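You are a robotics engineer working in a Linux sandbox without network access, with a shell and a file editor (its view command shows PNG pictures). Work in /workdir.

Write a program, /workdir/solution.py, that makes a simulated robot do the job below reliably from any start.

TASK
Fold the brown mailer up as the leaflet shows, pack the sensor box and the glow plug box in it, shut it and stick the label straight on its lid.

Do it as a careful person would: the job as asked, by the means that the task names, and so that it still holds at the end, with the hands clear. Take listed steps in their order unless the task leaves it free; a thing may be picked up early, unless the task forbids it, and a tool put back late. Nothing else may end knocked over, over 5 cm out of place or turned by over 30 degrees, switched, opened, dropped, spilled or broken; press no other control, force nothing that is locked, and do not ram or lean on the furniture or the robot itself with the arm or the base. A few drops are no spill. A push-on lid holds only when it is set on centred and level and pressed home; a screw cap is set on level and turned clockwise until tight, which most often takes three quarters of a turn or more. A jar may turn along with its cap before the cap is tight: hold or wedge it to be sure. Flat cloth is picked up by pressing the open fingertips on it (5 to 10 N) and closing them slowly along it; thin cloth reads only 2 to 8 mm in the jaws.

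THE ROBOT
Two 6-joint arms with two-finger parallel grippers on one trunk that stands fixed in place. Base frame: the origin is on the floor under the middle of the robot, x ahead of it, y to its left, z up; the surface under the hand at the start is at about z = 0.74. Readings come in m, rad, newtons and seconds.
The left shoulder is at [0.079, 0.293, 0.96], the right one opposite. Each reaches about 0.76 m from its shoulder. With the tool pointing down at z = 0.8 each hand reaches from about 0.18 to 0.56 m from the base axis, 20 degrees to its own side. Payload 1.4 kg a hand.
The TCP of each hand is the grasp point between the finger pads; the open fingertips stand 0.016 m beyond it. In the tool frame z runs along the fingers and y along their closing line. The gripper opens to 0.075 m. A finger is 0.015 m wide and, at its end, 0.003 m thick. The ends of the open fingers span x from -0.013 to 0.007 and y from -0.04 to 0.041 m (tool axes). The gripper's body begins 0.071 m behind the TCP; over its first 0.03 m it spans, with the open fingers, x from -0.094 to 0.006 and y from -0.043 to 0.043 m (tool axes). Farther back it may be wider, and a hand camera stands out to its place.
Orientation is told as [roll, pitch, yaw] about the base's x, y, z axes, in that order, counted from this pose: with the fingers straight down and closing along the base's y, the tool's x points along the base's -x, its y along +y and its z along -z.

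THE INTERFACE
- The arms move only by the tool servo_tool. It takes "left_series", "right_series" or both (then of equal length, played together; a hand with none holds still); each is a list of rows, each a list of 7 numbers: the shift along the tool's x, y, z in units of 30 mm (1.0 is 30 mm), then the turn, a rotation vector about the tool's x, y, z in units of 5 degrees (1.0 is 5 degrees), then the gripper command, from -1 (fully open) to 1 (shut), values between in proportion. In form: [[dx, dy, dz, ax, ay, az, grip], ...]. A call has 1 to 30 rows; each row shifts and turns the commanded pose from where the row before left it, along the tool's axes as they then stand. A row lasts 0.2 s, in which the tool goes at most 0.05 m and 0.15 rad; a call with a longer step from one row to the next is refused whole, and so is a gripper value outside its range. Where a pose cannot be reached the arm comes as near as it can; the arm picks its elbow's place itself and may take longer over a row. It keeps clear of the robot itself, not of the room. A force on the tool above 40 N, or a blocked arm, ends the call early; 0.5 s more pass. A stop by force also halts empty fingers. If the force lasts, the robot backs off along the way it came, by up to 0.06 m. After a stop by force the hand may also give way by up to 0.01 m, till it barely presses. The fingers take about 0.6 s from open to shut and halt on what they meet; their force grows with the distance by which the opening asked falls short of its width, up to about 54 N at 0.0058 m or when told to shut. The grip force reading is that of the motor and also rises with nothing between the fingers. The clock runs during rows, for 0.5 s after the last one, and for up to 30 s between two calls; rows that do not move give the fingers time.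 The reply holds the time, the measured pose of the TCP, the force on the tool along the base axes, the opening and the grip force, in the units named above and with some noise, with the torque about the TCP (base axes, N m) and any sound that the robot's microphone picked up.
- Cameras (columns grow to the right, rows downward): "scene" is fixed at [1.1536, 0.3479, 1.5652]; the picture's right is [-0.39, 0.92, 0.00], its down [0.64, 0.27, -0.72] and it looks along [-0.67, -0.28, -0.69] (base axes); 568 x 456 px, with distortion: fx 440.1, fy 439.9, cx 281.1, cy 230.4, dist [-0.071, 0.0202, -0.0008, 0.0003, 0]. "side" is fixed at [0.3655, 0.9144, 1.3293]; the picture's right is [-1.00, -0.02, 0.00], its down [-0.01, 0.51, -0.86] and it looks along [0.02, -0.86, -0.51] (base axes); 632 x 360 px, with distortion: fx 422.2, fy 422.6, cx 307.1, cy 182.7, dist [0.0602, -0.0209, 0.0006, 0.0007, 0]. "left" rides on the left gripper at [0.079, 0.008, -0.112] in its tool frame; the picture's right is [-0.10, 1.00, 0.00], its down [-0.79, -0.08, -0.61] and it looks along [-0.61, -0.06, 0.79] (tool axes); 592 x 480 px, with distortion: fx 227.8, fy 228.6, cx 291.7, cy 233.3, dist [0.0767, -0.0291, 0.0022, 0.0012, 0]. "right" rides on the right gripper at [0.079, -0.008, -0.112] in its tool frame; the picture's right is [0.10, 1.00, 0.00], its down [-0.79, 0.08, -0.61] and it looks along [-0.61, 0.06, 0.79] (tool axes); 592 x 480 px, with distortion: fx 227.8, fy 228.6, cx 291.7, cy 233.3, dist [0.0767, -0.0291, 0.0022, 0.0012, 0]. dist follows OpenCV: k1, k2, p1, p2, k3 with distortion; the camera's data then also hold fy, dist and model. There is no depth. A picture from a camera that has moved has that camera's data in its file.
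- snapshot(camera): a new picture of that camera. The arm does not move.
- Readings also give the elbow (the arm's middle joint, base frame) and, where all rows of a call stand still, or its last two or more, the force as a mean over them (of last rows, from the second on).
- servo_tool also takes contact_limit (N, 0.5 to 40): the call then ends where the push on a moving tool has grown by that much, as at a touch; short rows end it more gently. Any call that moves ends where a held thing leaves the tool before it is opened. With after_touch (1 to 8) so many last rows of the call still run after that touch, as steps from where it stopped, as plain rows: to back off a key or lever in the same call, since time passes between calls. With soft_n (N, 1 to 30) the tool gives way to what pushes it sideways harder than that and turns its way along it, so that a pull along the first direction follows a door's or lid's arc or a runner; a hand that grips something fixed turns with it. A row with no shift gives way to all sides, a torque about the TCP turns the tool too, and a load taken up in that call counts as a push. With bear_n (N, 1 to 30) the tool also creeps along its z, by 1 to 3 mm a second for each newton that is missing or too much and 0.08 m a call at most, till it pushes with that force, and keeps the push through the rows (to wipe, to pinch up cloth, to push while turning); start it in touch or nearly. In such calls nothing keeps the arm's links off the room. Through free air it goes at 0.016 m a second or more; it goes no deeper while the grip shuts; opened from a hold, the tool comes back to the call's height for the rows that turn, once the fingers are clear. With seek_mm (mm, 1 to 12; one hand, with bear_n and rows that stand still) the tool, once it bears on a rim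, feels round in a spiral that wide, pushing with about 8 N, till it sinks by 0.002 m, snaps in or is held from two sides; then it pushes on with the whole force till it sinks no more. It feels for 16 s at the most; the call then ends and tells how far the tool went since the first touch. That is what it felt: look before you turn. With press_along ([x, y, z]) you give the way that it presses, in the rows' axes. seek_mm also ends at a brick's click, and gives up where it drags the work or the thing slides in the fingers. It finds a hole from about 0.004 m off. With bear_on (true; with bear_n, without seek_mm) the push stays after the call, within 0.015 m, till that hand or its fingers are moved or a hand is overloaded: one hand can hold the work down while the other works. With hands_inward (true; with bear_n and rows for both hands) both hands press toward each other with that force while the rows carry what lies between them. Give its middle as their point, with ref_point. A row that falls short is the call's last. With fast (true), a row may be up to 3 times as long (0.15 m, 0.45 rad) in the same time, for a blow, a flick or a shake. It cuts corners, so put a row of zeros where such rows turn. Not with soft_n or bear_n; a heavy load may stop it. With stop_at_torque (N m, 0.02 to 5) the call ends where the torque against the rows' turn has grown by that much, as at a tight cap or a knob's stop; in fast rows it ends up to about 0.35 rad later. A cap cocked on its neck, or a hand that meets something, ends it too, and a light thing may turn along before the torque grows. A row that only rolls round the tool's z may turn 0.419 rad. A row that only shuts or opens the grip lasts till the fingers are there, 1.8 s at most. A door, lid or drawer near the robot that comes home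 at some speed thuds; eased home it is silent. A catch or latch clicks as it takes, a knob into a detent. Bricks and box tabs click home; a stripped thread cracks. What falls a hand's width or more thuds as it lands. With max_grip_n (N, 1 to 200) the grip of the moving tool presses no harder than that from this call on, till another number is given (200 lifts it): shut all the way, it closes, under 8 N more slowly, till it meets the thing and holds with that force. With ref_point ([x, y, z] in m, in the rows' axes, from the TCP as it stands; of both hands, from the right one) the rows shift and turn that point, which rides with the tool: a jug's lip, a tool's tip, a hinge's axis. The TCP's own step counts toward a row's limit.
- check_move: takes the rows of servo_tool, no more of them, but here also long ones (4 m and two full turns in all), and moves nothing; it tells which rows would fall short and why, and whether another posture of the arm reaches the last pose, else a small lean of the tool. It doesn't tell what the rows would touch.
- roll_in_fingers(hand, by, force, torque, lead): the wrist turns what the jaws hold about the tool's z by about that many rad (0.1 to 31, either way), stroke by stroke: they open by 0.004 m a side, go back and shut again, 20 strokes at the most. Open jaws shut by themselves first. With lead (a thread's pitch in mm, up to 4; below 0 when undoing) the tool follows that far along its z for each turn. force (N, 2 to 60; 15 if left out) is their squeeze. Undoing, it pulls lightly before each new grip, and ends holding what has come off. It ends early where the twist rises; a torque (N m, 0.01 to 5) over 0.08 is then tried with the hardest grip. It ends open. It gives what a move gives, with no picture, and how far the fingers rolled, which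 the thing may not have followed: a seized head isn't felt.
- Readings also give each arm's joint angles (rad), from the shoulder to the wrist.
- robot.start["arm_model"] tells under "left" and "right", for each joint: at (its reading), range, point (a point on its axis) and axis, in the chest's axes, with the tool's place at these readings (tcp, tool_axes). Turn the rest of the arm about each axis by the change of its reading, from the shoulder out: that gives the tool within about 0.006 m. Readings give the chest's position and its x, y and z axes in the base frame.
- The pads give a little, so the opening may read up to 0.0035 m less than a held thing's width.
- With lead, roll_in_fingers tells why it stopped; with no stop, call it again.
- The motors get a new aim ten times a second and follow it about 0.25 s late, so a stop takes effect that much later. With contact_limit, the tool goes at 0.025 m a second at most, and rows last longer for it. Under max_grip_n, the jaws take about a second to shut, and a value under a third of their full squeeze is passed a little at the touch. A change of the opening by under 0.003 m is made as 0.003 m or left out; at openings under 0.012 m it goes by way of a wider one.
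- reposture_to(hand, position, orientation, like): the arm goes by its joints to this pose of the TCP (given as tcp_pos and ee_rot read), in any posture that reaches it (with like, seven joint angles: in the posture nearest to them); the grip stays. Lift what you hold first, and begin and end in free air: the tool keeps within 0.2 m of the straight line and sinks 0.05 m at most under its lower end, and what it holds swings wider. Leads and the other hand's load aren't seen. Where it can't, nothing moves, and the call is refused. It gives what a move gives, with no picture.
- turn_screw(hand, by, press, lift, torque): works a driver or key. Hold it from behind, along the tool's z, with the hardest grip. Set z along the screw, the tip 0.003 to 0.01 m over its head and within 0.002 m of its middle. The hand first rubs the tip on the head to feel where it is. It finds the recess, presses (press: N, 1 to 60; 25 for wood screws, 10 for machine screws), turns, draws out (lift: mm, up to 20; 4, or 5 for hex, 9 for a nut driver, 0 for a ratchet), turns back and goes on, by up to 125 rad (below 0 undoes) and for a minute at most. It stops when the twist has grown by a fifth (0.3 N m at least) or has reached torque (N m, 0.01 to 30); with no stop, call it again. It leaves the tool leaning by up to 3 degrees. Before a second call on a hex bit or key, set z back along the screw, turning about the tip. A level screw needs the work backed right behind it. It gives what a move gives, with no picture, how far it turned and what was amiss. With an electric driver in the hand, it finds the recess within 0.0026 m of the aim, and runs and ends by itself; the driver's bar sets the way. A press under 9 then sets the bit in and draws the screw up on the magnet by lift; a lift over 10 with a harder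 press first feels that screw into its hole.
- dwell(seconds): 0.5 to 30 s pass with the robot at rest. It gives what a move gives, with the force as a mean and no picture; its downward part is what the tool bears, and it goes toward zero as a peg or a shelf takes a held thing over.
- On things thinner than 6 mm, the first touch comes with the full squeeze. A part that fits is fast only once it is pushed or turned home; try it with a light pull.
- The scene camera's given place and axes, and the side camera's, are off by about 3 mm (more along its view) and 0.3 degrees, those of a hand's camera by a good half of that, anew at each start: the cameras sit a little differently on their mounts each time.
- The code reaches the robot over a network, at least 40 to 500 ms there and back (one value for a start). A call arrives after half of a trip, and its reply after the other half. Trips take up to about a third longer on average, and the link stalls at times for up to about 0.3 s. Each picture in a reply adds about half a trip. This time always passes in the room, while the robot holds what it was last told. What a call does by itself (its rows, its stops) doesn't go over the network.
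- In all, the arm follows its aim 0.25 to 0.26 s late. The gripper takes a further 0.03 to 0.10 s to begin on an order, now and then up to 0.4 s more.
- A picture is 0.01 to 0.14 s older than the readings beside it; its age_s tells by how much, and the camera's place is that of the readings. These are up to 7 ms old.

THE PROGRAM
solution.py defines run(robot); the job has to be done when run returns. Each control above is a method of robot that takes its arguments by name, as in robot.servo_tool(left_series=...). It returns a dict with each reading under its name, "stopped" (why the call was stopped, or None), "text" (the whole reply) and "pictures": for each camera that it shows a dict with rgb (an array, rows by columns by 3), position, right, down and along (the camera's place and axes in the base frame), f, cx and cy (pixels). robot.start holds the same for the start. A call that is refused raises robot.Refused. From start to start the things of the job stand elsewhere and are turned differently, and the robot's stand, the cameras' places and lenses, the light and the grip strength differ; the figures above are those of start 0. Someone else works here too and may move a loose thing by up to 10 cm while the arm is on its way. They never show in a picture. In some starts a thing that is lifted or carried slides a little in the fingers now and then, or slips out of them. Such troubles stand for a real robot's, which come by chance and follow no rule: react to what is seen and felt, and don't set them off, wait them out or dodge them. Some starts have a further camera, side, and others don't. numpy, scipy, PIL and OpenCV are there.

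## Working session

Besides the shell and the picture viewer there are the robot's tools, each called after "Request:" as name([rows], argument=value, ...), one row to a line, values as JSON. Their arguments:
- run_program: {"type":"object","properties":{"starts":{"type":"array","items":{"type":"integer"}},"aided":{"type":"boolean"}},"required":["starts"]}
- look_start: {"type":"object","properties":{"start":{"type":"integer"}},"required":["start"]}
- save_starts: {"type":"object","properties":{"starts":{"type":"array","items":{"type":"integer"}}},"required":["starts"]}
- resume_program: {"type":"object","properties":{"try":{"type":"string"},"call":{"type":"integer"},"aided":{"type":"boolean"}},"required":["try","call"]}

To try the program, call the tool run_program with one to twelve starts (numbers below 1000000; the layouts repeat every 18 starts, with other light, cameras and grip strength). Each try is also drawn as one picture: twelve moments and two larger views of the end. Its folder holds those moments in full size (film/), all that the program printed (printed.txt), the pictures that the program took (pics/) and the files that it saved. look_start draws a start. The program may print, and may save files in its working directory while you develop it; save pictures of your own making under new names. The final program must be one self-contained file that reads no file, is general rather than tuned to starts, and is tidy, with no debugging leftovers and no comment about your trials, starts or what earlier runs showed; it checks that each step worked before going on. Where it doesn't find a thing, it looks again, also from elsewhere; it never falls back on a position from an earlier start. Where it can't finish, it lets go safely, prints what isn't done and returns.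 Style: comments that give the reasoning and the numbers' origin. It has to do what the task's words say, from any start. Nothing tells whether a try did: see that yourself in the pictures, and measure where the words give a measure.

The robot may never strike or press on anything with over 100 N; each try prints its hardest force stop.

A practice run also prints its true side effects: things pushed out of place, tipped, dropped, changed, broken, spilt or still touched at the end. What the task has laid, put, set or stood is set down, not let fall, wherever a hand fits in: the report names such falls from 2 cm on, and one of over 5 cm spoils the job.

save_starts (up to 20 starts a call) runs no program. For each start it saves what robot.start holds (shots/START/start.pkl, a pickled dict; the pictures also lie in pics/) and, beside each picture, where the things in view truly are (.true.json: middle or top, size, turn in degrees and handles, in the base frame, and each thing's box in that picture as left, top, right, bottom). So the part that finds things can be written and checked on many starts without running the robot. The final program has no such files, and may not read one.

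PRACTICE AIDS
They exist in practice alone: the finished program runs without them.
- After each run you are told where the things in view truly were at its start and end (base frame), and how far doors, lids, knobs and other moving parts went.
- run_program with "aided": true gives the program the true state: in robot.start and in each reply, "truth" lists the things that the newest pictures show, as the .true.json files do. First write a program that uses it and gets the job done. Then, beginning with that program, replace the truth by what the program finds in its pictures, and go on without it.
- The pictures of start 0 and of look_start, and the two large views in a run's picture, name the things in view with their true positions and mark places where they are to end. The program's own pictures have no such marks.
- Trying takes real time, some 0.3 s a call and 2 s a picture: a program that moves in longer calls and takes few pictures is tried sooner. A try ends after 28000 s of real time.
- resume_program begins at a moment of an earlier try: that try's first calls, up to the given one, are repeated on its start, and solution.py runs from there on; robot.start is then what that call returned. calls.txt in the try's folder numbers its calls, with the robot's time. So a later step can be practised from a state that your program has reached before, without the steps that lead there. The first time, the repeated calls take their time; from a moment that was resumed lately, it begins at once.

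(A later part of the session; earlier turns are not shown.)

```bash
cd /workdir && ls && wc -l src/*.py dev/*.py && cat src/10_base.py src/30_mailer.py
```

```text
dev
pics
runs
shots
solution.py
src
start0
tmp
    85 src/10_base.py
   101 src/20_kin.py
    58 src/25_shape.py
    90 src/30_mailer.py
   308 src/40_vision.py
   257 src/50_rig.py
   595 src/60_job.py
    57 dev/base0.py
   189 dev/bench.py
    11 dev/build.py
    23 dev/e1.py
    27 dev/e2.py
    17 dev/e3.py
    32 dev/e4.py
    26 dev/e5.py
    19 dev/e6.py
     7 dev/e7.py
     9 dev/e8.py
     9 dev/e9.py
    56 dev/fit0.py
   115 dev/harness.py
    36 dev/kin.py
    25 dev/lib.py
    10 dev/mont.py
    38 dev/off.py
    57 dev/reach.py
    12 dev/rel.py
    60 dev/search.py
    15 dev/show.py
    15 dev/vis0.py
    18 dev/x8.py
     4 dev/x9.py
     4 dev/x9a.py
  2385 total
import cv2
import numpy as np
from scipy.ndimage import map_coordinates
from scipy.spatial.transform import Rotation

HANDS = ("left", "right")
OTHER = {"left": "right", "right": "left"}
TABLE = 0.740                      # height of the table top, from the robot's description
X, Y, Z = np.eye(3)
DOWN = np.diag([-1.0, 1.0, -1.0])  # tool axes at roll = pitch = yaw = 0
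rad, deg = np.radians, np.degrees


class Failed(Exception):
    """A step could not be done; the text says which."""


class Blocked(Failed):
    """No free way was found for an arm."""


# ------------------------------------------------------------------ geometry

def unit(v):
    v = np.asarray(v, float)
    return v / np.maximum(np.linalg.norm(v, axis=-1, keepdims=True), 1e-12)


def turn(w):
    """Rotation matrix of a rotation vector."""
    return cv2.Rodrigues(np.asarray(w, float))[0]


def turn_of(R):
    """Rotation vector of a rotation matrix."""
    return Rotation.from_matrix(R).as_rotvec()


def pose(p=(0, 0, 0), R=None):
    T = np.eye(4)
    T[:3, 3] = p
    if R is not None:
        T[:3, :3] = R
    return T


def about(point, w):
    """The rigid motion that turns by the rotation vector w about a point."""
    R = turn(w)
    return pose(point - R @ point, R)


def inverse(T):
    return pose(-T[:3, :3].T @ T[:3, 3], T[:3, :3].T)


def apply(T, P):
    return np.asarray(P, float) @ T[:3, :3].T + T[:3, 3]


def shifted(T, d):
    return pose(T[:3, 3] + d, T[:3, :3])


def between(A, B, t):
    """The pose a share t of the way from A to B."""
    R = A[:3, :3] @ turn(t * turn_of(A[:3, :3].T @ B[:3, :3]))
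    return pose(A[:3, 3] + t * (B[:3, 3] - A[:3, 3]), R)


def gap(A, B):
    """Distance and angle between two poses."""
    return np.linalg.norm(A[:3, 3] - B[:3, 3]), np.linalg.norm(turn_of(A[:3, :3].T @ B[:3, :3]))


def heading(a):
    return np.array([np.cos(a), np.sin(a), 0.0])


def wrap(a, period=2 * np.pi):
    return (a + period / 2) % period - period / 2


def mm(*v):
    return np.array(v, float) / 1000


# ------------------------------------------------------------------ the mailer's shape
# Measured on rectified pictures of the flat blank, in mm. The mailer's frame has its origin under
# the middle of the floor panel, x along the front wall to the right and y toward the lid.

CARD = 0.0028                      # thickness
SIDE_X, TOP_X, INNER_X, END_X = 93.4, 160.2, 167.1, 231.5   # creases and end of a side wall
EAR_X, EAR_END, WING_X = 90.0, 139.5, 82.0
WALL_Y, LID_Y, TUCK_Y, TUCK_END, FRONT_END = 54.0, 121.0, 225.2, 286.0, 120.3


def _panels():
    """name: (parent, point on the crease, crease axis, outline)."""
    def whole(half):
        return half + [(-x, y) for x, y in half[::-1]]

    corner = [(57 + 20 * np.cos(a), 265.8 + 20 * np.sin(a)) for a in rad([0, 22, 45, 68, 90])]
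    ear = [(EAR_X, 58), (EAR_END, 59), (EAR_END, 102), (116, 117), (EAR_X, 118)]
    panels = {
        "floor": (None, (0, 0), X, whole([(SIDE_X, -WALL_Y), (SIDE_X, WALL_Y)])),
        "front": ("floor", (0, -WALL_Y), -X,
                  whole([(0.1, -109.5), (8, -112.5), (11, -FRONT_END), (EAR_X, -FRONT_END), (EAR_X, -WALL_Y)])),
        "back": ("floor", (0, WALL_Y), X, whole([(EAR_X, WALL_Y), (EAR_X, LID_Y)])),
        "lid": ("back", (0, LID_Y), X, whole([(WING_X, LID_Y), (WING_X, TUCK_Y)])),
        "tuck": ("lid", (0, TUCK_Y), X, whole([(77, TUCK_Y)] + corner)),
    }
    sided = {
        "front ear": ("front", EAR_X, [(x, -y) for x, y in ear]),
        "back ear": ("back", EAR_X, ear),
        "wing": ("lid", WING_X, [(WING_X, 123.5), (95, 125.5), (105, 131), (120, 143.6), (EAR_END, 167.5),
                                 (EAR_END, 198), (WING_X, 219.3)]),
        "outer": ("floor", SIDE_X, [(SIDE_X, -55.2), (TOP_X, -55.2), (TOP_X, 55.2), (SIDE_X, 55.2)]),
        "top": ("outer", TOP_X, [(TOP_X, -51.5), (INNER_X, -51.3), (INNER_X, 51.3), (TOP_X, 51.5)]),
        "inner": ("top", INNER_X, [(INNER_X, -51.3), (END_X, -48), (END_X, 48), (INNER_X, 51.3)]),
    }
    for side, s in (("left", -1), ("right", 1)):
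        for name, (parent, x, outline) in sided.items():
            parent = parent if parent in panels else f"{side} {parent}"
            panels[f"{side} {name}"] = (parent, (s * x, 0), -s * Y, [(s * a, b) for a, b in outline])
    return {name: (parent, mm(*point, CARD * 500), axis, np.array(outline) / 1000)
            for name, (parent, point, axis, outline) in panels.items()}


PANELS = _panels()
NAMES = list(PANELS)
CREASES = NAMES[1:]
SIDE = {"left": -1, "right": 1}    # sign of x in the mailer's frame


def _rim(step=0.006):
    """Points along every panel's outline: panel number, place and outward normal, all unfolded."""
    owner, place, normal = [], [], []
    for k, name in enumerate(NAMES):
        outline = PANELS[name][3]
        way = np.sign(cv2.contourArea(outline.astype(np.float32), oriented=True))
        for a, b in zip(outline, np.roll(outline, -1, 0)):
            n = int(round(np.linalg.norm(b - a) / step))
            for t in (np.arange(n) + 0.5) / max(n, 1):
                owner.append(k)
                place.append([*(a + t * (b - a)), CARD / 2])
                normal.append(way * unit([b[1] - a[1], a[0] - b[0], 0]))
    return np.array(owner), np.array(place), np.array(normal)


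RIM_OWNER, RIM_PLACE, RIM_NORMAL = _rim()


def panel_poses(state):
    """Where each panel's unfolded coordinates lie. state: x, y, yaw, then the creases' angles."""
    poses = {"floor": pose([state[0], state[1], TABLE], turn(Z * state[2]))}
    for name, angle in zip(CREASES, state[3:]):
        parent, point, axis, _ = PANELS[name]
        poses[name] = poses[parent] @ about(point, axis * angle)
    return poses


def panel_blocks(state, names=NAMES):
    poses = panel_poses(state)
    return [block(poses[name], [*PANELS[name][3].min(0), 0], [*PANELS[name][3].max(0), CARD]) for name in names]


def fine_outline(name, step=0.02):
    """A panel's outline with enough points to bend with a lens's distortion."""
    outline = PANELS[name][3]
    return np.vstack([np.linspace(a, b, int(np.linalg.norm(b - a) / step) + 1, endpoint=False)
                      for a, b in zip(outline, np.roll(outline, -1, 0))])


OUTLINES = {name: fine_outline(name) for name in NAMES}
```

```bash
cd /workdir && cat src/60_job.py | head -420
```

```text
# ------------------------------------------------------------------ folding
# All paths are written in mm for the mailer's right side and mirrored for its left.

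TABLE_TOP = block(np.eye(4), [-1, -1, 0], [2, 1, TABLE])
HOLD_N, DRAG_N = 25.0, 12.0


def at(side, point, camera, lean=0, toward=0, width=0.0):
    """An aim in the mailer's frame; camera and toward are headings in degrees from its x."""
    flip = np.array([SIDE[side], 1, 1])
    return Aim(tool(flip * point / 1000, flip * heading(rad(camera)), lean, flip * heading(rad(toward))), width / 1000)


def on_panel(name, point, **angles):
    """Where a point of the flat blank (mm) lies in the mailer's frame, with creases at these angles."""
    point = np.array(point, float)
    while name != "floor":
        parent, hinge, axis, _ = PANELS[name]
        point = apply(about(hinge * 1000, axis * rad(angles.get(name.split()[-1], 0))), point)
        name = parent
    return point


def backed(aim, distance):
    """The aim drawn back along the fingers."""
    return aim.moved(-distance * aim.at[:3, 2])


# Where a flat flap is taken by its edge: middle of its crease, way out, length, camera's heading, lean toward it.
EDGES = {"front": ((40, -WALL_Y), -Y, FRONT_END - WALL_Y, 0, 0),
         "tuck": ((35, TUCK_Y), Y, TUCK_END - TUCK_Y, 0, 0),
         "inner": ((INNER_X, -3), X, END_X - INNER_X, -90, 26)}


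def stroke_aim(side, flap, tilt, width=75.0):
    """Open jaws astride a flat flap, tilted about the fingertip that stands behind its crease."""
    crease, out, length, camera, lean = EDGES[flap]
    pivot = np.r_[crease, CARD * 1000] - out * 0.65 * (75 - length)
    flip = np.array([SIDE[side], 1, 1])
    upright = at(side, pivot + out * width / 2 + 7 * np.sin(rad(lean)) * Z, camera, lean, camera).at
    return Aim(about(flip * pivot / 1000, rad(tilt) * np.cross(flip * out, Z)) @ upright, width / 1000), flip * pivot / 1000


def front_aim(side, angle, r, off=2.5):
    return at(side, on_panel("front", (30, -WALL_Y - r, -off), front=angle), 185, np.interp(angle, [20, 120, 165], [48, 66, 60]), -82)


def back_aim(side, angle, lid, x, y, off=3, camera=-44, lean=49, toward=48):
    return at(side, on_panel("tuck", (x, y, -off), back=angle, lid=lid, tuck=8 * (y > TUCK_Y)), camera, lean, toward)


def front_grasp(side, wall, x=-44, lean=32, width=None):
    """Jaws across the front wall, 22 mm below its rim, the wrist leaning away from the given side."""
    aim = at(side, (x, -WALL_Y, 46), 180, lean, 180)
    return Aim(about(mm(0, -WALL_Y, 1.4), X * rad(90 - wall)) @ aim.at, width and width / 1000)


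def ear_aim(side, wall, angle, lean, off=4, height=16):
    way = {"front": [(-125, 50, -35), (-105, 50, -15), (-100, 50, -15), (-95, 56, -25), (-85, 57, -12)],
           "back": [(-50, 55, 35), (-80, 55, 0), (-90, 55, -10), (-120, 50, -30), (-135, 52, -45)]}[wall]
    point = on_panel(f"right {wall} ear", (130, (WALL_Y + height) * (1 if wall == "back" else -1), -off), ear=angle, **{wall: lean})
    return at(side, point, *(np.interp(angle, [-35, 0, 45, 90, 140], column) for column in np.transpose(way)))


def roll_aim(side, x, z, lean, width, back=20, y=-10):
    """Jaws across a side wall, with the inner fingertip at x, z."""
    aim = at(side, (x, y, z), -90, np.hypot(lean, back), deg(np.arctan2(-back, lean)), width)
    across = aim.at[:3, 1]
    return aim.moved(across * np.sign(across[0]) * SIDE[side] * width / 2000)


# The way of the inner fingertip over a side wall: x, z, lean outward, opening, lean to the front, y.
ROLL_START = (245, 5, 50, 0, 10, -15)
ROLL = [(210, 5, 50, 0, 10, -20), (182, 22, 50, 0, 12, -20), (160, 55, 46, 0, 18, -15), (130, 85, 42, 10, 25, -10),
        (100, 95, 40, 50, 30, -5), (75, 98, 38, 60, 34, 0), (52, 90, 34, 62, 36, 0), (46, 70, 22, 58, 34, 0),
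        (52, 52, 12, 52, 33, 3), (60, 40, 6, 42, 32, 5), (72, 32, 0, 30, 32, 5)]


def side_grasp(side, z, width=None):
    """Jaws across a side wall, the wrist leaning to the front to keep clear of the lid."""
    aim = at(side, (90, 5 - (z - 30) * np.tan(rad(32)), z), -90, 32, -90)
    return Aim(aim.at, width and width / 1000)


def ridge_aim(side):
    return at(side, (88, 0, 70), 0, 8, 0, 36)


BOXES = {"glow plug box": mm(115, 30, 19), "sensor box": mm(75, 42, 21)}
GENTLE_N = 9


def box_grasp(name, flip=1, lean=0, spare=None):
    """Jaws across a box's width, in a frame under its middle; spare is the room that open jaws leave."""
    return Aim(tool(0.007 * Z, flip * X, lean), spare and BOXES[name][1] + spare)


def lid_frame(lid, tuck):
    """Takes the mailer's frame along with a tuck that was upright."""
    return about(mm(0, WALL_Y, 1.4 + LID_Y - WALL_Y), X * rad(lid)) @ about(mm(0, WALL_Y, 1.4 + TUCK_Y - WALL_Y), X * rad(tuck))


def tuck_grasp(side, lid, tuck, width=None):
    """Jaws across the tuck, 22 mm from its crease, the wrist leaning out to the side."""
    return Aim(lid_frame(lid, tuck) @ at(side, (42, WALL_Y, 195), 0, 50, 0).at, width and width / 1000)


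def wing_aim(side, lid, x, ahead, width, swing=0):
    """Jaws across the lid's plane, the front fingertip at x and so many mm ahead of that plane."""
    aim = at(side, (x, WALL_Y - ahead, 123), swing, 70, swing, width)
    across = aim.at[:3, 1] * np.sign(aim.at[1, 1])
    return Aim(lid_frame(lid, 0) @ shifted(aim.at, across * width / 2000), aim.width)


WING = [(127, 16, 56), (120, 36, 58), (102, 46, 60), (80, 44, 58), (60, 38, 50), (46, 32, 42)]


def rim_aim(side):
    """Shut fingertips on a side wall's top, the hand leaning out of the lid's way."""
    return at(side, (91, -5, 71), -120, 35, -15)


def jaw_aim(side, point, lean, width, finger=1, toward=-78):
    """Open jaws one behind the other, with the front fingertip (1) or the hind one (-1) at a point."""
    aim = at(side, np.array(point), 0, lean, toward, width)
    return aim.moved(aim.at[:3, 1] * np.sign(aim.at[1, 1]) * finger * width / 2000)


def tuck_aim(side, lid, tuck, off=3):
    """The front fingertip on the tuck near its edge; the hand turns with the tuck's slope."""
    lean, toward = (np.interp(lid + tuck, [35, 77, 120, 157], way) for way in ([48, 38, 42, 56], [-5, -45, -70, -78]))
    return jaw_aim(side, on_panel("tuck", (15, TUCK_END - 6, -off), back=90, lid=lid, tuck=tuck), lean, 74, 1, toward)


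def frames_at(places):
    """The mailer's frames for rows of x, y, yaw."""
    frames = np.tile(np.eye(4), (len(places), 1, 1))
    frames[:, :3, :3] = Rotation.from_rotvec(places[:, 2:] * Z).as_matrix()
    frames[:, :3, 3] = np.c_[places[:, :2], np.full(len(places), TABLE)]
    return frames


def side_needs(side):
    """The hardest poses in making one side wall."""
    aims = [stroke_aim(side, "inner", tilt)[0] for tilt in (0, 40)]
    for wall in ("front", "back"):
        first = ear_aim(side, wall, -13, 85, 18, 26)
        aims += [backed(first, 0.04), first, ear_aim(side, wall, 146, 88), backed(ear_aim(side, wall, 68, 88), 0.04)]
    aims += [roll_aim(side, *ROLL_START)] + [roll_aim(side, *p) for p in ROLL[1::2]]
    return [(side, aim) for aim in aims + [backed(side_grasp(side, 18), 0.085), ridge_aim(side).moved(0.04 * Z)]]


class Job(Rig):
    def __init__(self, robot):
        super().__init__(robot)
        self.things = {}

    def trace(self, *a, **k):
        pass

    def placed(self, aims):
        return [aim.within(self.tracker.frame) for aim in aims]

    def obstacles(self):
        return panel_blocks(self.tracker["mailer"]) + list(self.things.values()) + [TABLE_TOP]

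    def go(self, hand, aim):
        self.reach(hand, aim.within(self.tracker.frame))

    def reach(self, hand, aim):
        """Travels to an aim in the base frame; an idle other hand makes way if it has to."""
        try:
            self.travel(hand, aim, self.obstacles())
        except Blocked:
            if self.arms[OTHER[hand]].push.any():
                raise
            self.park(OTHER[hand])
            self.travel(hand, aim, self.obstacles())

    def park(self, hand):
        self.travel(hand, Aim(tool([0.30, -0.33 * SIDE[hand], 0.95], -X)), self.obstacles())

    def arrive(self, hand, aim):
        """Moves there and takes out what friction leaves; returns the force that this takes."""
        self.move(hand, self.placed([aim]))
        self.drive(hand, [], limit=4, tolerance=0.0015, tries=2)
        return self.arms[hand].push[:3]

    def hold(self, hand, aim, force=HOLD_N, way=0.06 * Z):
        """Pins the mailer down with the fingertips."""
        self.go(hand, aim.moved(way))
        trim = self.arrive(hand, aim.moved(0.008 * Z)) * [1, 1, 0]
        self.press(hand, aim, trim, force)

    def press(self, hand, aim, trim, force):
        """Down by position first: force alone would bend the soft wrist and slide the tips."""
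        down, = self.placed([aim])
        self.move(hand, [down.moved(-0.006 * Z).pushing(trim), down.pushing(-force * Z)], 0.06)

    def let_go(self, hand, *way):
        here = Aim(self.goal(hand))
        self.move(hand, [here, here.moved(0.01 * Z)] + [here.moved(self.tracker.frame[:3, :3] @ step) for step in way], 0.12)

    def ease(self, hand, aims, slack):
        """Goes back with a springy flap: the force is gone by the aim numbered slack."""
        force = self.arms[hand].push[:3]
        self.move(hand, [aim.pushing(force * max(0, 1 - (i + 1) / slack)) for i, aim in enumerate(aims)], 0.12)

    def choose_place(self, needs, yaws, avoid=None):
        """The x, y, yaw that leaves the arms and the mailer most room for these (hand, aim) pairs."""
        state = self.tracker["mailer"]
        places = np.stack(np.meshgrid(np.arange(0.34, 0.5, 0.01), np.arange(-0.16, 0.21, 0.02), rad(yaws)), -1).reshape(-1, 3)
        things = list(self.things.values()) if avoid is None else avoid
        poses = panel_poses(np.r_[0, 0, 0, state[3:]])
        rim = np.array([apply(poses[NAMES[k]], p) for k, p in zip(RIM_OWNER[::3], RIM_PLACE[::3])]) - TABLE * Z
        frames = frames_at(places)
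        score = np.minimum(1, clearance((rim @ frames[:, :3, :3].transpose(0, 2, 1) + frames[:, None, :3, 3], 0), things) / 0.03)
        for hand, aim in needs:
            keep = np.flatnonzero(score > 0)
            q = self.chains[hand].angles(frames[keep] @ aim.at)
            balls = arm_balls(self.chains[hand], np.nan_to_num(q), aim.width or 0)
            score[keep] = np.min([score[keep], self.chains[hand].margin(q) / 0.4, clearance(balls, [BEAM]) / 0.035,
                                  clearance(balls, things) / 0.03], 0)
        way = np.linalg.norm(places[:, :2] - state[:2], axis=1) + 0.1 * np.abs(wrap(places[:, 2] - state[2]))
        best = np.argmax(np.where(score > 0, score - 0.5 * way, -1))
        if score[best] <= 0:
            raise Failed("there is no room to work on the mailer")
        self.room = score[best]
        return places[best]

    def drag(self, place):
        """Slides the mailer to x, y, yaw under a fingertip of each hand."""
        state = self.tracker["mailer"].copy()
        change = np.r_[place[:2] - state[:2], wrap(place[2] - state[2])]
        frames = np.array([pose([*p[:2], TABLE], turn(Z * p[2])) for p in state[:3] + np.linspace(0, 1, 7)[:, None] * change])
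        poses = panel_poses(state)
        flat = [name for name in NAMES if poses[name][2, 2] > 0.999]
        standing = panel_blocks(state, [name for name in NAMES if name not in flat])
        spots = [np.r_[np.mean([PANELS[name][3].min(0), PANELS[name][3].max(0)], 0) + [dx, 0], CARD]
                 for name in flat if "top" not in name for dx in ((0,) if " " in name else (-0.055, 0, 0.055))]
        options = {hand: [] for hand in HANDS}
        for hand in HANDS:
            chain = self.chains[hand]
            for spot in spots:
                point = apply(frames[3], spot)
                home = (chain.point[0] - point) * [1, 1, 0]
                for camera, lean, toward in [(camera, *way) for camera in (0, 60, -60)
                                             for way in ((0, home), (25, home), (25, -SIDE[hand] * Y))]:
                    path = frames @ inverse(frames[3]) @ tool(point, turn(Z * rad(camera)) @ home, lean, toward)
                    q = chain.angles(path)
                    if chain.margin(q).min() > 0.15:
                        balls = arm_balls(chain, q, 0)
                        room = min(clearance(balls, [BEAM, *self.things.values()]).min(), clearance((balls[0][0], balls[1]), standing))
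                        options[hand].append((min(chain.margin(q).min() / 0.4, room / 0.025), path, balls))
        best = (0.4, None)
        for left in options["left"]:
            for right in options["right"]:
                score = min(left[0], right[0], gap(left[1][0], right[1][0])[0] / 0.15)
                if score > best[0]:
                    score = min(score, apart(left[2], right[2]).min() / 0.05)
                    best = max(best, (score, (left[1], right[1])), key=lambda option: option[0])
        if best[1] is None:
            raise Failed("the hands cannot slide the mailer where it is needed")
        paths = dict(zip(HANDS, best[1]))
        for hand in HANDS:
            self.reach(hand, Aim(shifted(paths[hand][0], 0.04 * Z), 0))
        self.move_both({hand: [Aim(shifted(path[0], 0.008 * Z)), Aim(path[0], force=-DRAG_N * Z)] for hand, path in paths.items()}, 0.08)
        # The table's friction, about 0.4 of the push, is made up for ahead of time.
        self.move_both({hand: [Aim(B, force=DRAG_N * (0.4 * unit((B - A)[:3, 3]) - Z)) for A, B in zip(path, path[1:])]
                        for hand, path in paths.items()}, 0.08)
        for _ in range(3):
            if max(np.linalg.norm(self.behind(hand)[:2]) for hand in HANDS) > 0.008:
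                self.move_both({hand: [Aim(path[-1], force=self.arms[hand].push[:3] + 0.7 * self.correction(hand, np.array([X, Y])))]
                                for hand, path in paths.items()})
        self.trace("dragged")
        ends = {hand: Aim(pose(self.tip(hand)[:3, 3], self.goal(hand)[:3, :3])) for hand in HANDS}
        self.move_both({hand: [end.pushing(-DRAG_N * Z), end, end.moved(0.05 * Z)] for hand, end in ends.items()}, 0.1)
        self.tracker.expect_place(place, 0.015, rad(6))

    def bring(self, place):
        for _ in range(6):
            now = self.tracker["mailer"][:3]
            change = np.r_[place[:2] - now[:2], wrap(place[2] - now[2])]
            if np.linalg.norm(change[:2]) < 0.012 and abs(change[2]) < rad(4):
                return
            self.drag(now + change / max(1, abs(change[2]) / rad(65)))
            self.look()

    def stroke(self, hand, flap, tilt=40):
        """Lifts a flat flap's edge off the table."""
        def pressing(angle, width, newtons):
            aim, pivot = stroke_aim(hand, flap, angle, width)
            force = -newtons * (Z + np.array([SIDE[hand], 1, 1]) * EDGES[flap][1] * (0.04 + angle / 400))
            return Aim(aim.at, aim.width, force, np.cross(pivot - aim.at[:3, 3], force))

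        flat, _ = stroke_aim(hand, flap, -2)
        self.go(hand, flat.moved(0.04 * Z))
        trim = self.arrive(hand, flat.moved(0.008 * Z)) * [1, 1, 0]
        self.press(hand, flat, trim, 22)
        self.trace("down", 90)
        # The jaws shut no farther than the flap is long, or the hind finger would slide onto it.
        length = EDGES[flap][2]
        self.grip(hand, (length + 1) / 1000, max_grip_n=9)
        width = 1000 * self.width(hand)
        self.trace("gripped")
        aims = [pressing(a, width, 25) for a in np.linspace(-2, tilt, 8)]
        for i, aim in enumerate(aims):
            aim.width = (length - 4) / 1000 if i > 1 else None
        self.move(hand, self.placed(aims[1:]), 0.06)
        self.trace("stroked", 90)
        self.move(hand, self.placed([pressing(tilt, 75, 10)]), max_grip_n=200)
        self.move(hand, self.placed([stroke_aim(hand, flap, a)[0].moved(z * Z) for a, z in ((tilt, 0.008), (tilt / 2, 0.04))]), 0.1)
        self.trace("free", 90)

    def raise_back(self, side):
        self.hold(OTHER[side], at(side, *self.BACK_HOLDER))
        first = back_aim(side, 0, 0, 80, 290, 3)
        self.go(side, first.moved(0.05 * Z))
        self.arrive(side, first)
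        self.trace("at corner", 120)
        for part in ([(0, 0, 65, 274, 3)], [(4, 3, 64, 272), (10, 8, 66, 262)], [(18, 12, 68, 212)], [(30, 14, 68, 210), (45, 17, 68, 203)], [(55, 16, 66, 180, 3, -55, 52, 56), (70, 12, 64, 152, 3, -70, 52, 65)],
                     [(90, 3, 60, 126, 3, -75, 46, 68)], [(115, 0, 50, 112, 3, -70, 38, 70)], [(140, 0, 45, 108, 3, -60, 32, 70)],
                     [(158, 0, 45, 105, 3, -60, 30, 70)]):
            self.drive(side, self.placed([back_aim(side, *p) for p in part]), tries=0 if part[0][0] < 150 else 2, limit=10)
            self.trace("back", 120)
        self.robot.dwell(seconds=28)
        self.trace("peak", 120)
        out = [back_aim(side, a, 0, 50, 108, 3, -70, lean, 70) for a, lean in ((140, 32), (115, 38), (95, 46), (78, 50))]
        self.ease(side, self.placed(out + [backed(out[-1], 0.04)]), 3)
        self.let_go(OTHER[side], mm(0, -40, 40))
        self.trace("free", 120)

    def raise_front(self, side):
        self.park(side)
        self.hold(OTHER[side], at(side, (0, 22, 2.8), 180, 8, -175), way=mm(0, -35, 30))
        wall = self.tracker.angle("front")
        first = front_aim(side, 0, 80).moved(0.005 * Z)
        self.go(side, first.moved(0.05 * Z))
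        self.arrive(side, first)
        self.trace("at edge", 80)
        for part in ([(wall - 6, 60)], [(25, 56), (45, 52)], [(70, 50), (90, 50)], [(115, 50), (140, 48)], [(156, 46)]):
            self.drive(side, self.placed([front_aim(side, *p) for p in part]), tries=0 if part[-1][0] < 150 else 2, limit=10)
            self.trace("front", 80)
        self.robot.dwell(seconds=28)
        self.trace("peak", 80)
        self.ease(side, self.placed([front_aim(side, a, 46) for a in (140, 115, 95, 78)] + [backed(front_aim(side, 78, 46), 0.03)]), 3)
        self.let_go(OTHER[side], mm(0, -25, 30), mm(0, -50, 85))
        self.trace("free", 80)

    def carry(self, place, hand="left"):
        """Takes the mailer by its front wall and sets it down at x, y, yaw."""
        wall = self.tracker.angle("front")
        grasp = at(hand, on_panel("front", (45, -FRONT_END + 20, 1.4), front=wall), 0, 90 - wall, -90, 30)
        self.park(OTHER[hand])
        self.go(hand, backed(grasp, 0.05))
        self.arrive(hand, backed(grasp, 0.025))
        self.arrive(hand, grasp)
        self.grip(hand, 0)
        self.trace("gripped", 60)
        grasp = Aim(grasp.at)
        state = self.tracker["mailer"][:3].copy()
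        change = np.r_[place[:2] - state[:2], wrap(place[2] - state[2])]
        frames = [pose([*p[:2], TABLE], turn(Z * p[2])) for p in state + np.linspace(0, 1, 7)[:, None] * change]
        self.move(hand, [grasp.moved(0.012 * Z).within(frame) for frame in frames], 0.06)
        self.trace("carried", 60)
        self.tracker.expect_place(place, 0.004, rad(2))
        self.arrive(hand, grasp)
        self.grip(hand, 0.03)
        self.move(hand, self.placed([backed(grasp, 0.05)]))

    def hold_front(self, side):
        """The other hand takes the front wall, holds it upright and presses the mailer down with it."""
        hand = OTHER[side]
        grasp = front_grasp(side, self.tracker.angle("front"), width=30)
        self.go(hand, backed(grasp, 0.05))
        self.arrive(hand, backed(grasp, 0.028))
        self.arrive(hand, grasp)
        self.grip(hand, 0)
        upright, = self.placed([front_grasp(side, 89)])
        self.move(hand, [upright, upright.pushing(-HOLD_N * Z)], 0.06)
        self.tracker.expect("front", 90, 3)

    def release(self, hand):
        here = Aim(self.goal(hand))
        self.move(hand, [here], 0.1)
        self.grip(hand, 0.034)
        self.move(hand, [backed(here, 0.06)])

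    BACK_HOLDER = ((0, -32, 2.8), -15, 49, -110)

    def fold_ear(self, side, wall):
        lean, now = self.tracker.angle(wall), self.tracker.angle(f"{side} {wall} ear")
        first = ear_aim(side, wall, now, lean, 18, 26)
        self.go(side, backed(first, 0.04))
        self.arrive(side, first)
        self.trace("at ear", 100)
        # Beyond 90 degrees the push bends the wall outward, so the finger slides down the ear meanwhile.
        for part in ((now, 10, 50), (75, 100), (125, 146)):
            self.drive(side, self.placed([ear_aim(side, wall, a, min(90, lean + 6 * (a > 0)), 4, np.interp(a, [70, 130], [26, 12]))
                                          for a in part]), limit=8, tries=2 * (part[-1] == 146))
            self.trace("ear", 100)
        self.robot.dwell(seconds=8)
        out = [ear_aim(side, wall, a, lean, 4, 14) for a in (120, 95, 68)]
        self.ease(side, self.placed(out + [backed(out[-1], 0.04)]), 3)
        self.trace("free", 100)

    def right_wall(self, side, wall):
        """Pulls a wall upright by its ear."""
        way = 1 if wall == "back" else -1
        lean = self.tracker.angle(wall)
        point = on_panel(f"right {wall} ear", (122, way * 96, 1.4), ear=90, **{wall: lean})
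        grasp = at(side, point, -90, 30, -90, 30)
        upright = Aim(about(mm(0, way * WALL_Y, 1.4), way * X * rad(96 - lean)) @ grasp.at)
        self.go(side, backed(grasp, 0.045))
        self.arrive(side, grasp)
        self.grip(side, 0)
        self.drive(side, self.placed([upright]), limit=5, tries=1)
        self.trace("righted", 0)
```

```bash
cd /workdir && sed -n 420,600p src/60_job.py
```

```text
        self.trace("righted", 0)
        here = Aim(self.goal(side), 0.03)
        self.move(side, [here, backed(here, 0.045)])

    def roll_wall(self, side):
        first = roll_aim(side, *ROLL_START)
        self.go(side, first.moved(0.04 * Z))
        self.arrive(side, first)
        self.drive(side, self.placed([roll_aim(side, *p) for p in ROLL]), tries=0)
        self.trace("rolled", 0)

    def seat_tabs(self, side):
        """The tabs ride on the floor and lift the wall's top; sliding down in a light pinch draws them into their slots."""
        high, middle, low = self.placed([side_grasp(side, 34).moved(-z * Z) for z in (0, 0.006, 0.018)])
        for width in (0.0095, 0.009, 0.010, 0.0085, 0.0095, 0.008):
            self.move(side, [Aim(high.at, 0.02)], 0.06)
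            self.move(side, [Aim(high.at, (0.02 + width) / 2), Aim(high.at, width)], 0.04)
            squeeze = self.reading[side + "_finger_force"]
            self.trace(f"pinched {squeeze}", 0)
            if squeeze < 18:
                self.move(side, [low.pushing(-(4 + 1.3 * squeeze) * Z)], 0.04)
                self.trace("slid", 0)
                self.move(side, [middle.moved(-0.006 * Z)])
            self.grip(side, 0.032)
            self.grip(side, 0.017)
            self.trace(f"test {self.reading[side + '_finger_force']}")
            if self.reading[side + "_finger_force"] < 3:
                break
        self.grip(side, 0.032)
        self.move(side, [backed(middle, 0.07)])
        self.trace("free", 0)

    def press_ridge(self, side):
        self.hold(side, ridge_aim(side), 22, 0.03 * Z)
        self.trace("ridge", 0)
        self.let_go(side, 0.04 * Z)

    def hold_side(self, hand, place=None):
        """Takes a finished side wall, moves the mailer to x, y, yaw if that is given, and presses it down."""
        grasp = side_grasp(hand, 42, width=34)
        self.go(hand, backed(grasp, 0.06))
        self.arrive(hand, backed(grasp, 0.04))
        self.arrive(hand, grasp)
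        self.grip(hand, 0)
        grasp = Aim(grasp.at)
        if place is not None:
            state = self.tracker["mailer"][:3].copy()
            change = np.r_[place[:2] - state[:2], wrap(place[2] - state[2])]
            frames = [pose([*p[:2], TABLE], turn(Z * p[2])) for p in state + np.linspace(0, 1, 7)[:, None] * change]
            self.move(hand, [grasp.moved(0.008 * Z).within(frame) for frame in frames], 0.06)
            self.tracker.expect_place(place, 0.004, rad(2))
            self.arrive(hand, grasp)
        self.move(hand, self.placed([grasp.pushing(-HOLD_N * Z)]), 0.06)

    def ease_of(self, hand, aims, obstacles):
        """1 or more where base-frame aims are well within reach and clear of things; 0 or less where they are not."""
        chain = self.chains[hand]
        q = np.array([chain.solve(aim.at, self.tracker[hand]) for aim in aims])
        balls = arm_balls(chain, np.nan_to_num(chain.angles(np.array([aim.at for aim in aims]))), aims[0].width or 0)
        return min(chain.margin(q).min() / 0.3, clearance(balls, [BEAM]).min() / 0.03, clearance(balls, obstacles).min() / 0.012)

    def take(self, name):
        """The left hand lifts a box; returns how it holds it."""
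        frame = inverse(self.things.pop(name)[0])

        def score(way):
            grasp = box_grasp(name, *way, 0.03).within(frame)
            return min(1, self.ease_of("left", [grasp, backed(grasp, 0.06), grasp.moved(0.06 * Z)], self.obstacles()[:-1])) - way[1] / 100

        flip, lean = max(((flip, lean) for flip in (1, -1) for lean in (0, 10, 20, 30)), key=score)
        grasp = box_grasp(name, flip, lean, 0.03).within(frame)
        self.reach("left", backed(grasp, 0.06))
        for aim in (backed(grasp, 0.025), grasp):
            self.move("left", [aim])
            self.drive("left", [], limit=4, tolerance=0.0015, tries=2)
        self.grip("left", 0, max_grip_n=GENTLE_N)
        self.move("left", [Aim(grasp.at).moved(0.06 * Z)], 0.1)
        self.trace(f"taken {flip} {lean}")
        return lean

    def lay_in(self, name, y, tilt, lean):
        """Sets the box in the left hand down on the mailer's floor; tilt leans the wrist away from the lid."""
        width = BOXES[name][1]
        frame = pose(mm(-9, y, 2.8) + width / 2 * np.sin(rad(tilt)) * Z, turn(X * rad(tilt)))
        down = box_grasp(name, -1, lean).within(frame)
        self.go("left", down.moved(0.085 * Z))
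        self.arrive("left", backed(down, 0.068))
        self.arrive("left", backed(down, 0.002))
        self.trace("in", 90, 50)
        self.move("left", self.placed([backed(down, -0.002)]))
        self.grip("left", width + 0.007, max_grip_n=200)
        self.move("left", self.placed([backed(down, 0.085)]), 0.1)
        self.trace("laid", 90, 50)

    def push_forward(self):
        """Spreads the jaws between the first box and the back wall, which leaves 7 mm for the tuck.

        A plain push would slide the light mailer along."""
        start, end = (at("right", (-9, y, 12), 180, 12, -90, width) for y, width in ((33, 0), (17, 54)))
        self.move("left", self.placed([backed(start, 0.085), start]), 0.1)
        self.arrive("left", start)
        self.move("left", self.placed([Aim(between(start.at, end.at, t), t * end.width) for t in np.linspace(0.2, 1, 7)]), 0.05)
        self.drive("left", [], limit=3, tolerance=0.0015, tries=2)
        self.trace("spread", 90, 50)
        self.move("left", self.placed([Aim(end.at, 0.03), backed(Aim(end.at), 0.085)]), 0.1)
        self.trace("pushed", 90, 50)

    def hold_tuck(self, hand):
        lid, tuck = self.tracker.angle("lid"), self.tracker.angle("tuck")
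        grasp = tuck_grasp(hand, lid, tuck, 36)
        self.go(hand, backed(grasp, 0.075))
        self.arrive(hand, backed(grasp, 0.055))
        self.arrive(hand, grasp)
        self.grip(hand, 0)
        self.trace("held", 60)

    def fold_wing(self, side, swing=-13):
        lid, now = self.tracker.angle("lid"), rad(self.tracker.angle(f"{side} wing"))
        first = wing_aim(side, lid, WING_X + 46 * np.cos(now), 46 * np.sin(now) - 20, 56, swing)
        self.go(side, backed(first, 0.035))
        self.arrive(side, first)
        self.trace("at wing", 60)
        for part in (WING[:2], WING[2:4], WING[4:]):
            self.drive(side, self.placed([wing_aim(side, lid, *p, swing) for p in part]), limit=8, tries=2 * (part[-1] == WING[-1]))
            self.trace("wing", 60)
        self.move(side, self.placed([wing_aim(side, lid, 46, 20, 21.5, swing)]), 0.05)
        self.trace("pinched", 60)
        self.robot.dwell(seconds=8)
        self.move(side, self.placed([wing_aim(side, lid, *p, swing) for p in ((52, 40, 50), (80, 42, 56), (115, 36, 56))]), 0.1)
        self.trace("free", 60)

    def free_tuck(self, hand):
        here = Aim(self.goal(hand))
        self.move(hand, [here], 0.1)
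        self.grip(hand, 0.04)
        self.move(hand, [backed(here, 0.075)])

    def bend_tuck(self, hand):
        def turning(lid, tuck, rest):
            return Aim(tuck_grasp(hand, lid, tuck).at, None, torque=0.23 * rad(tuck - rest) * X)
        self.move(hand, self.placed([turning(-14, 50, 24), turning(-22, 80, 40), turning(-28, 108, 55)]), 0.08)
        self.trace("bent", 90, 10)
        self.move(hand, self.placed([turning(-20, 80, 55), turning(-14, 55, 55)]), 0.08)
        self.free_tuck(hand)
        self.trace("free", 90, 10)

    def tuck_in(self, hand):
        lid, tuck = self.tracker.angle("lid"), self.tracker.angle("tuck")
        first = tuck_aim(hand, lid, tuck, off=16)
        self.go(hand, first.moved(0.02 * Z))
        self.arrive(hand, first)
        self.trace("at tuck", 90, 3)
        for part in ([(lid, tuck), (lid + 15, tuck + 4), (25, 60)], [(40, 67), (45, 80)], [(44, 94)], [(41, 107), (40, 118)]):
            self.drive(hand, self.placed([tuck_aim(hand, *p) for p in part]), limit=10, tries=2 * (part[-1][1] == 118))
            self.trace("tuck", 90, 3)
        push = self.arms[hand].push[:3]
        for y, z, width in ((-38, 86, 62), (-41, 83, 40), (-42, 83, 26)):
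            self.move(hand, [aim.pushing(push) for aim in self.placed([jaw_aim(hand, (15, y, z), 56, width)])], 0.05)
            self.trace("pinch", 90, 3)
        for y, z, lean, width, force in ((-27, 100, 20, 40, 2), (-32, 72, 12, 44, 8)):
            self.move(hand, self.placed([jaw_aim(hand, (15, y, z), lean, width, -1).pushing(-force * Z)]), 0.05)
            self.trace("shut", 90, 3)
        self.robot.dwell(seconds=28)
        self.let_go(hand, 0.05 * Z)
        self.trace("free", 90, 3)

    def press_lid(self, hand):
        lid = self.tracker.angle("lid")
        def on_lid(angle, off=2):
            return at(hand, on_panel("lid", (0, TUCK_Y - 18, -off), back=90, lid=angle), -30, 15, -45)
        self.go(hand, on_lid(lid, 30))
        self.drive(hand, self.placed([on_lid(lid), on_lid(91)]), limit=10)
        self.trace("shut", 90, 3)
        self.robot.dwell(seconds=20)
        self.let_go(hand, 0.04 * Z)
        self.trace("free", 90, 10)
```

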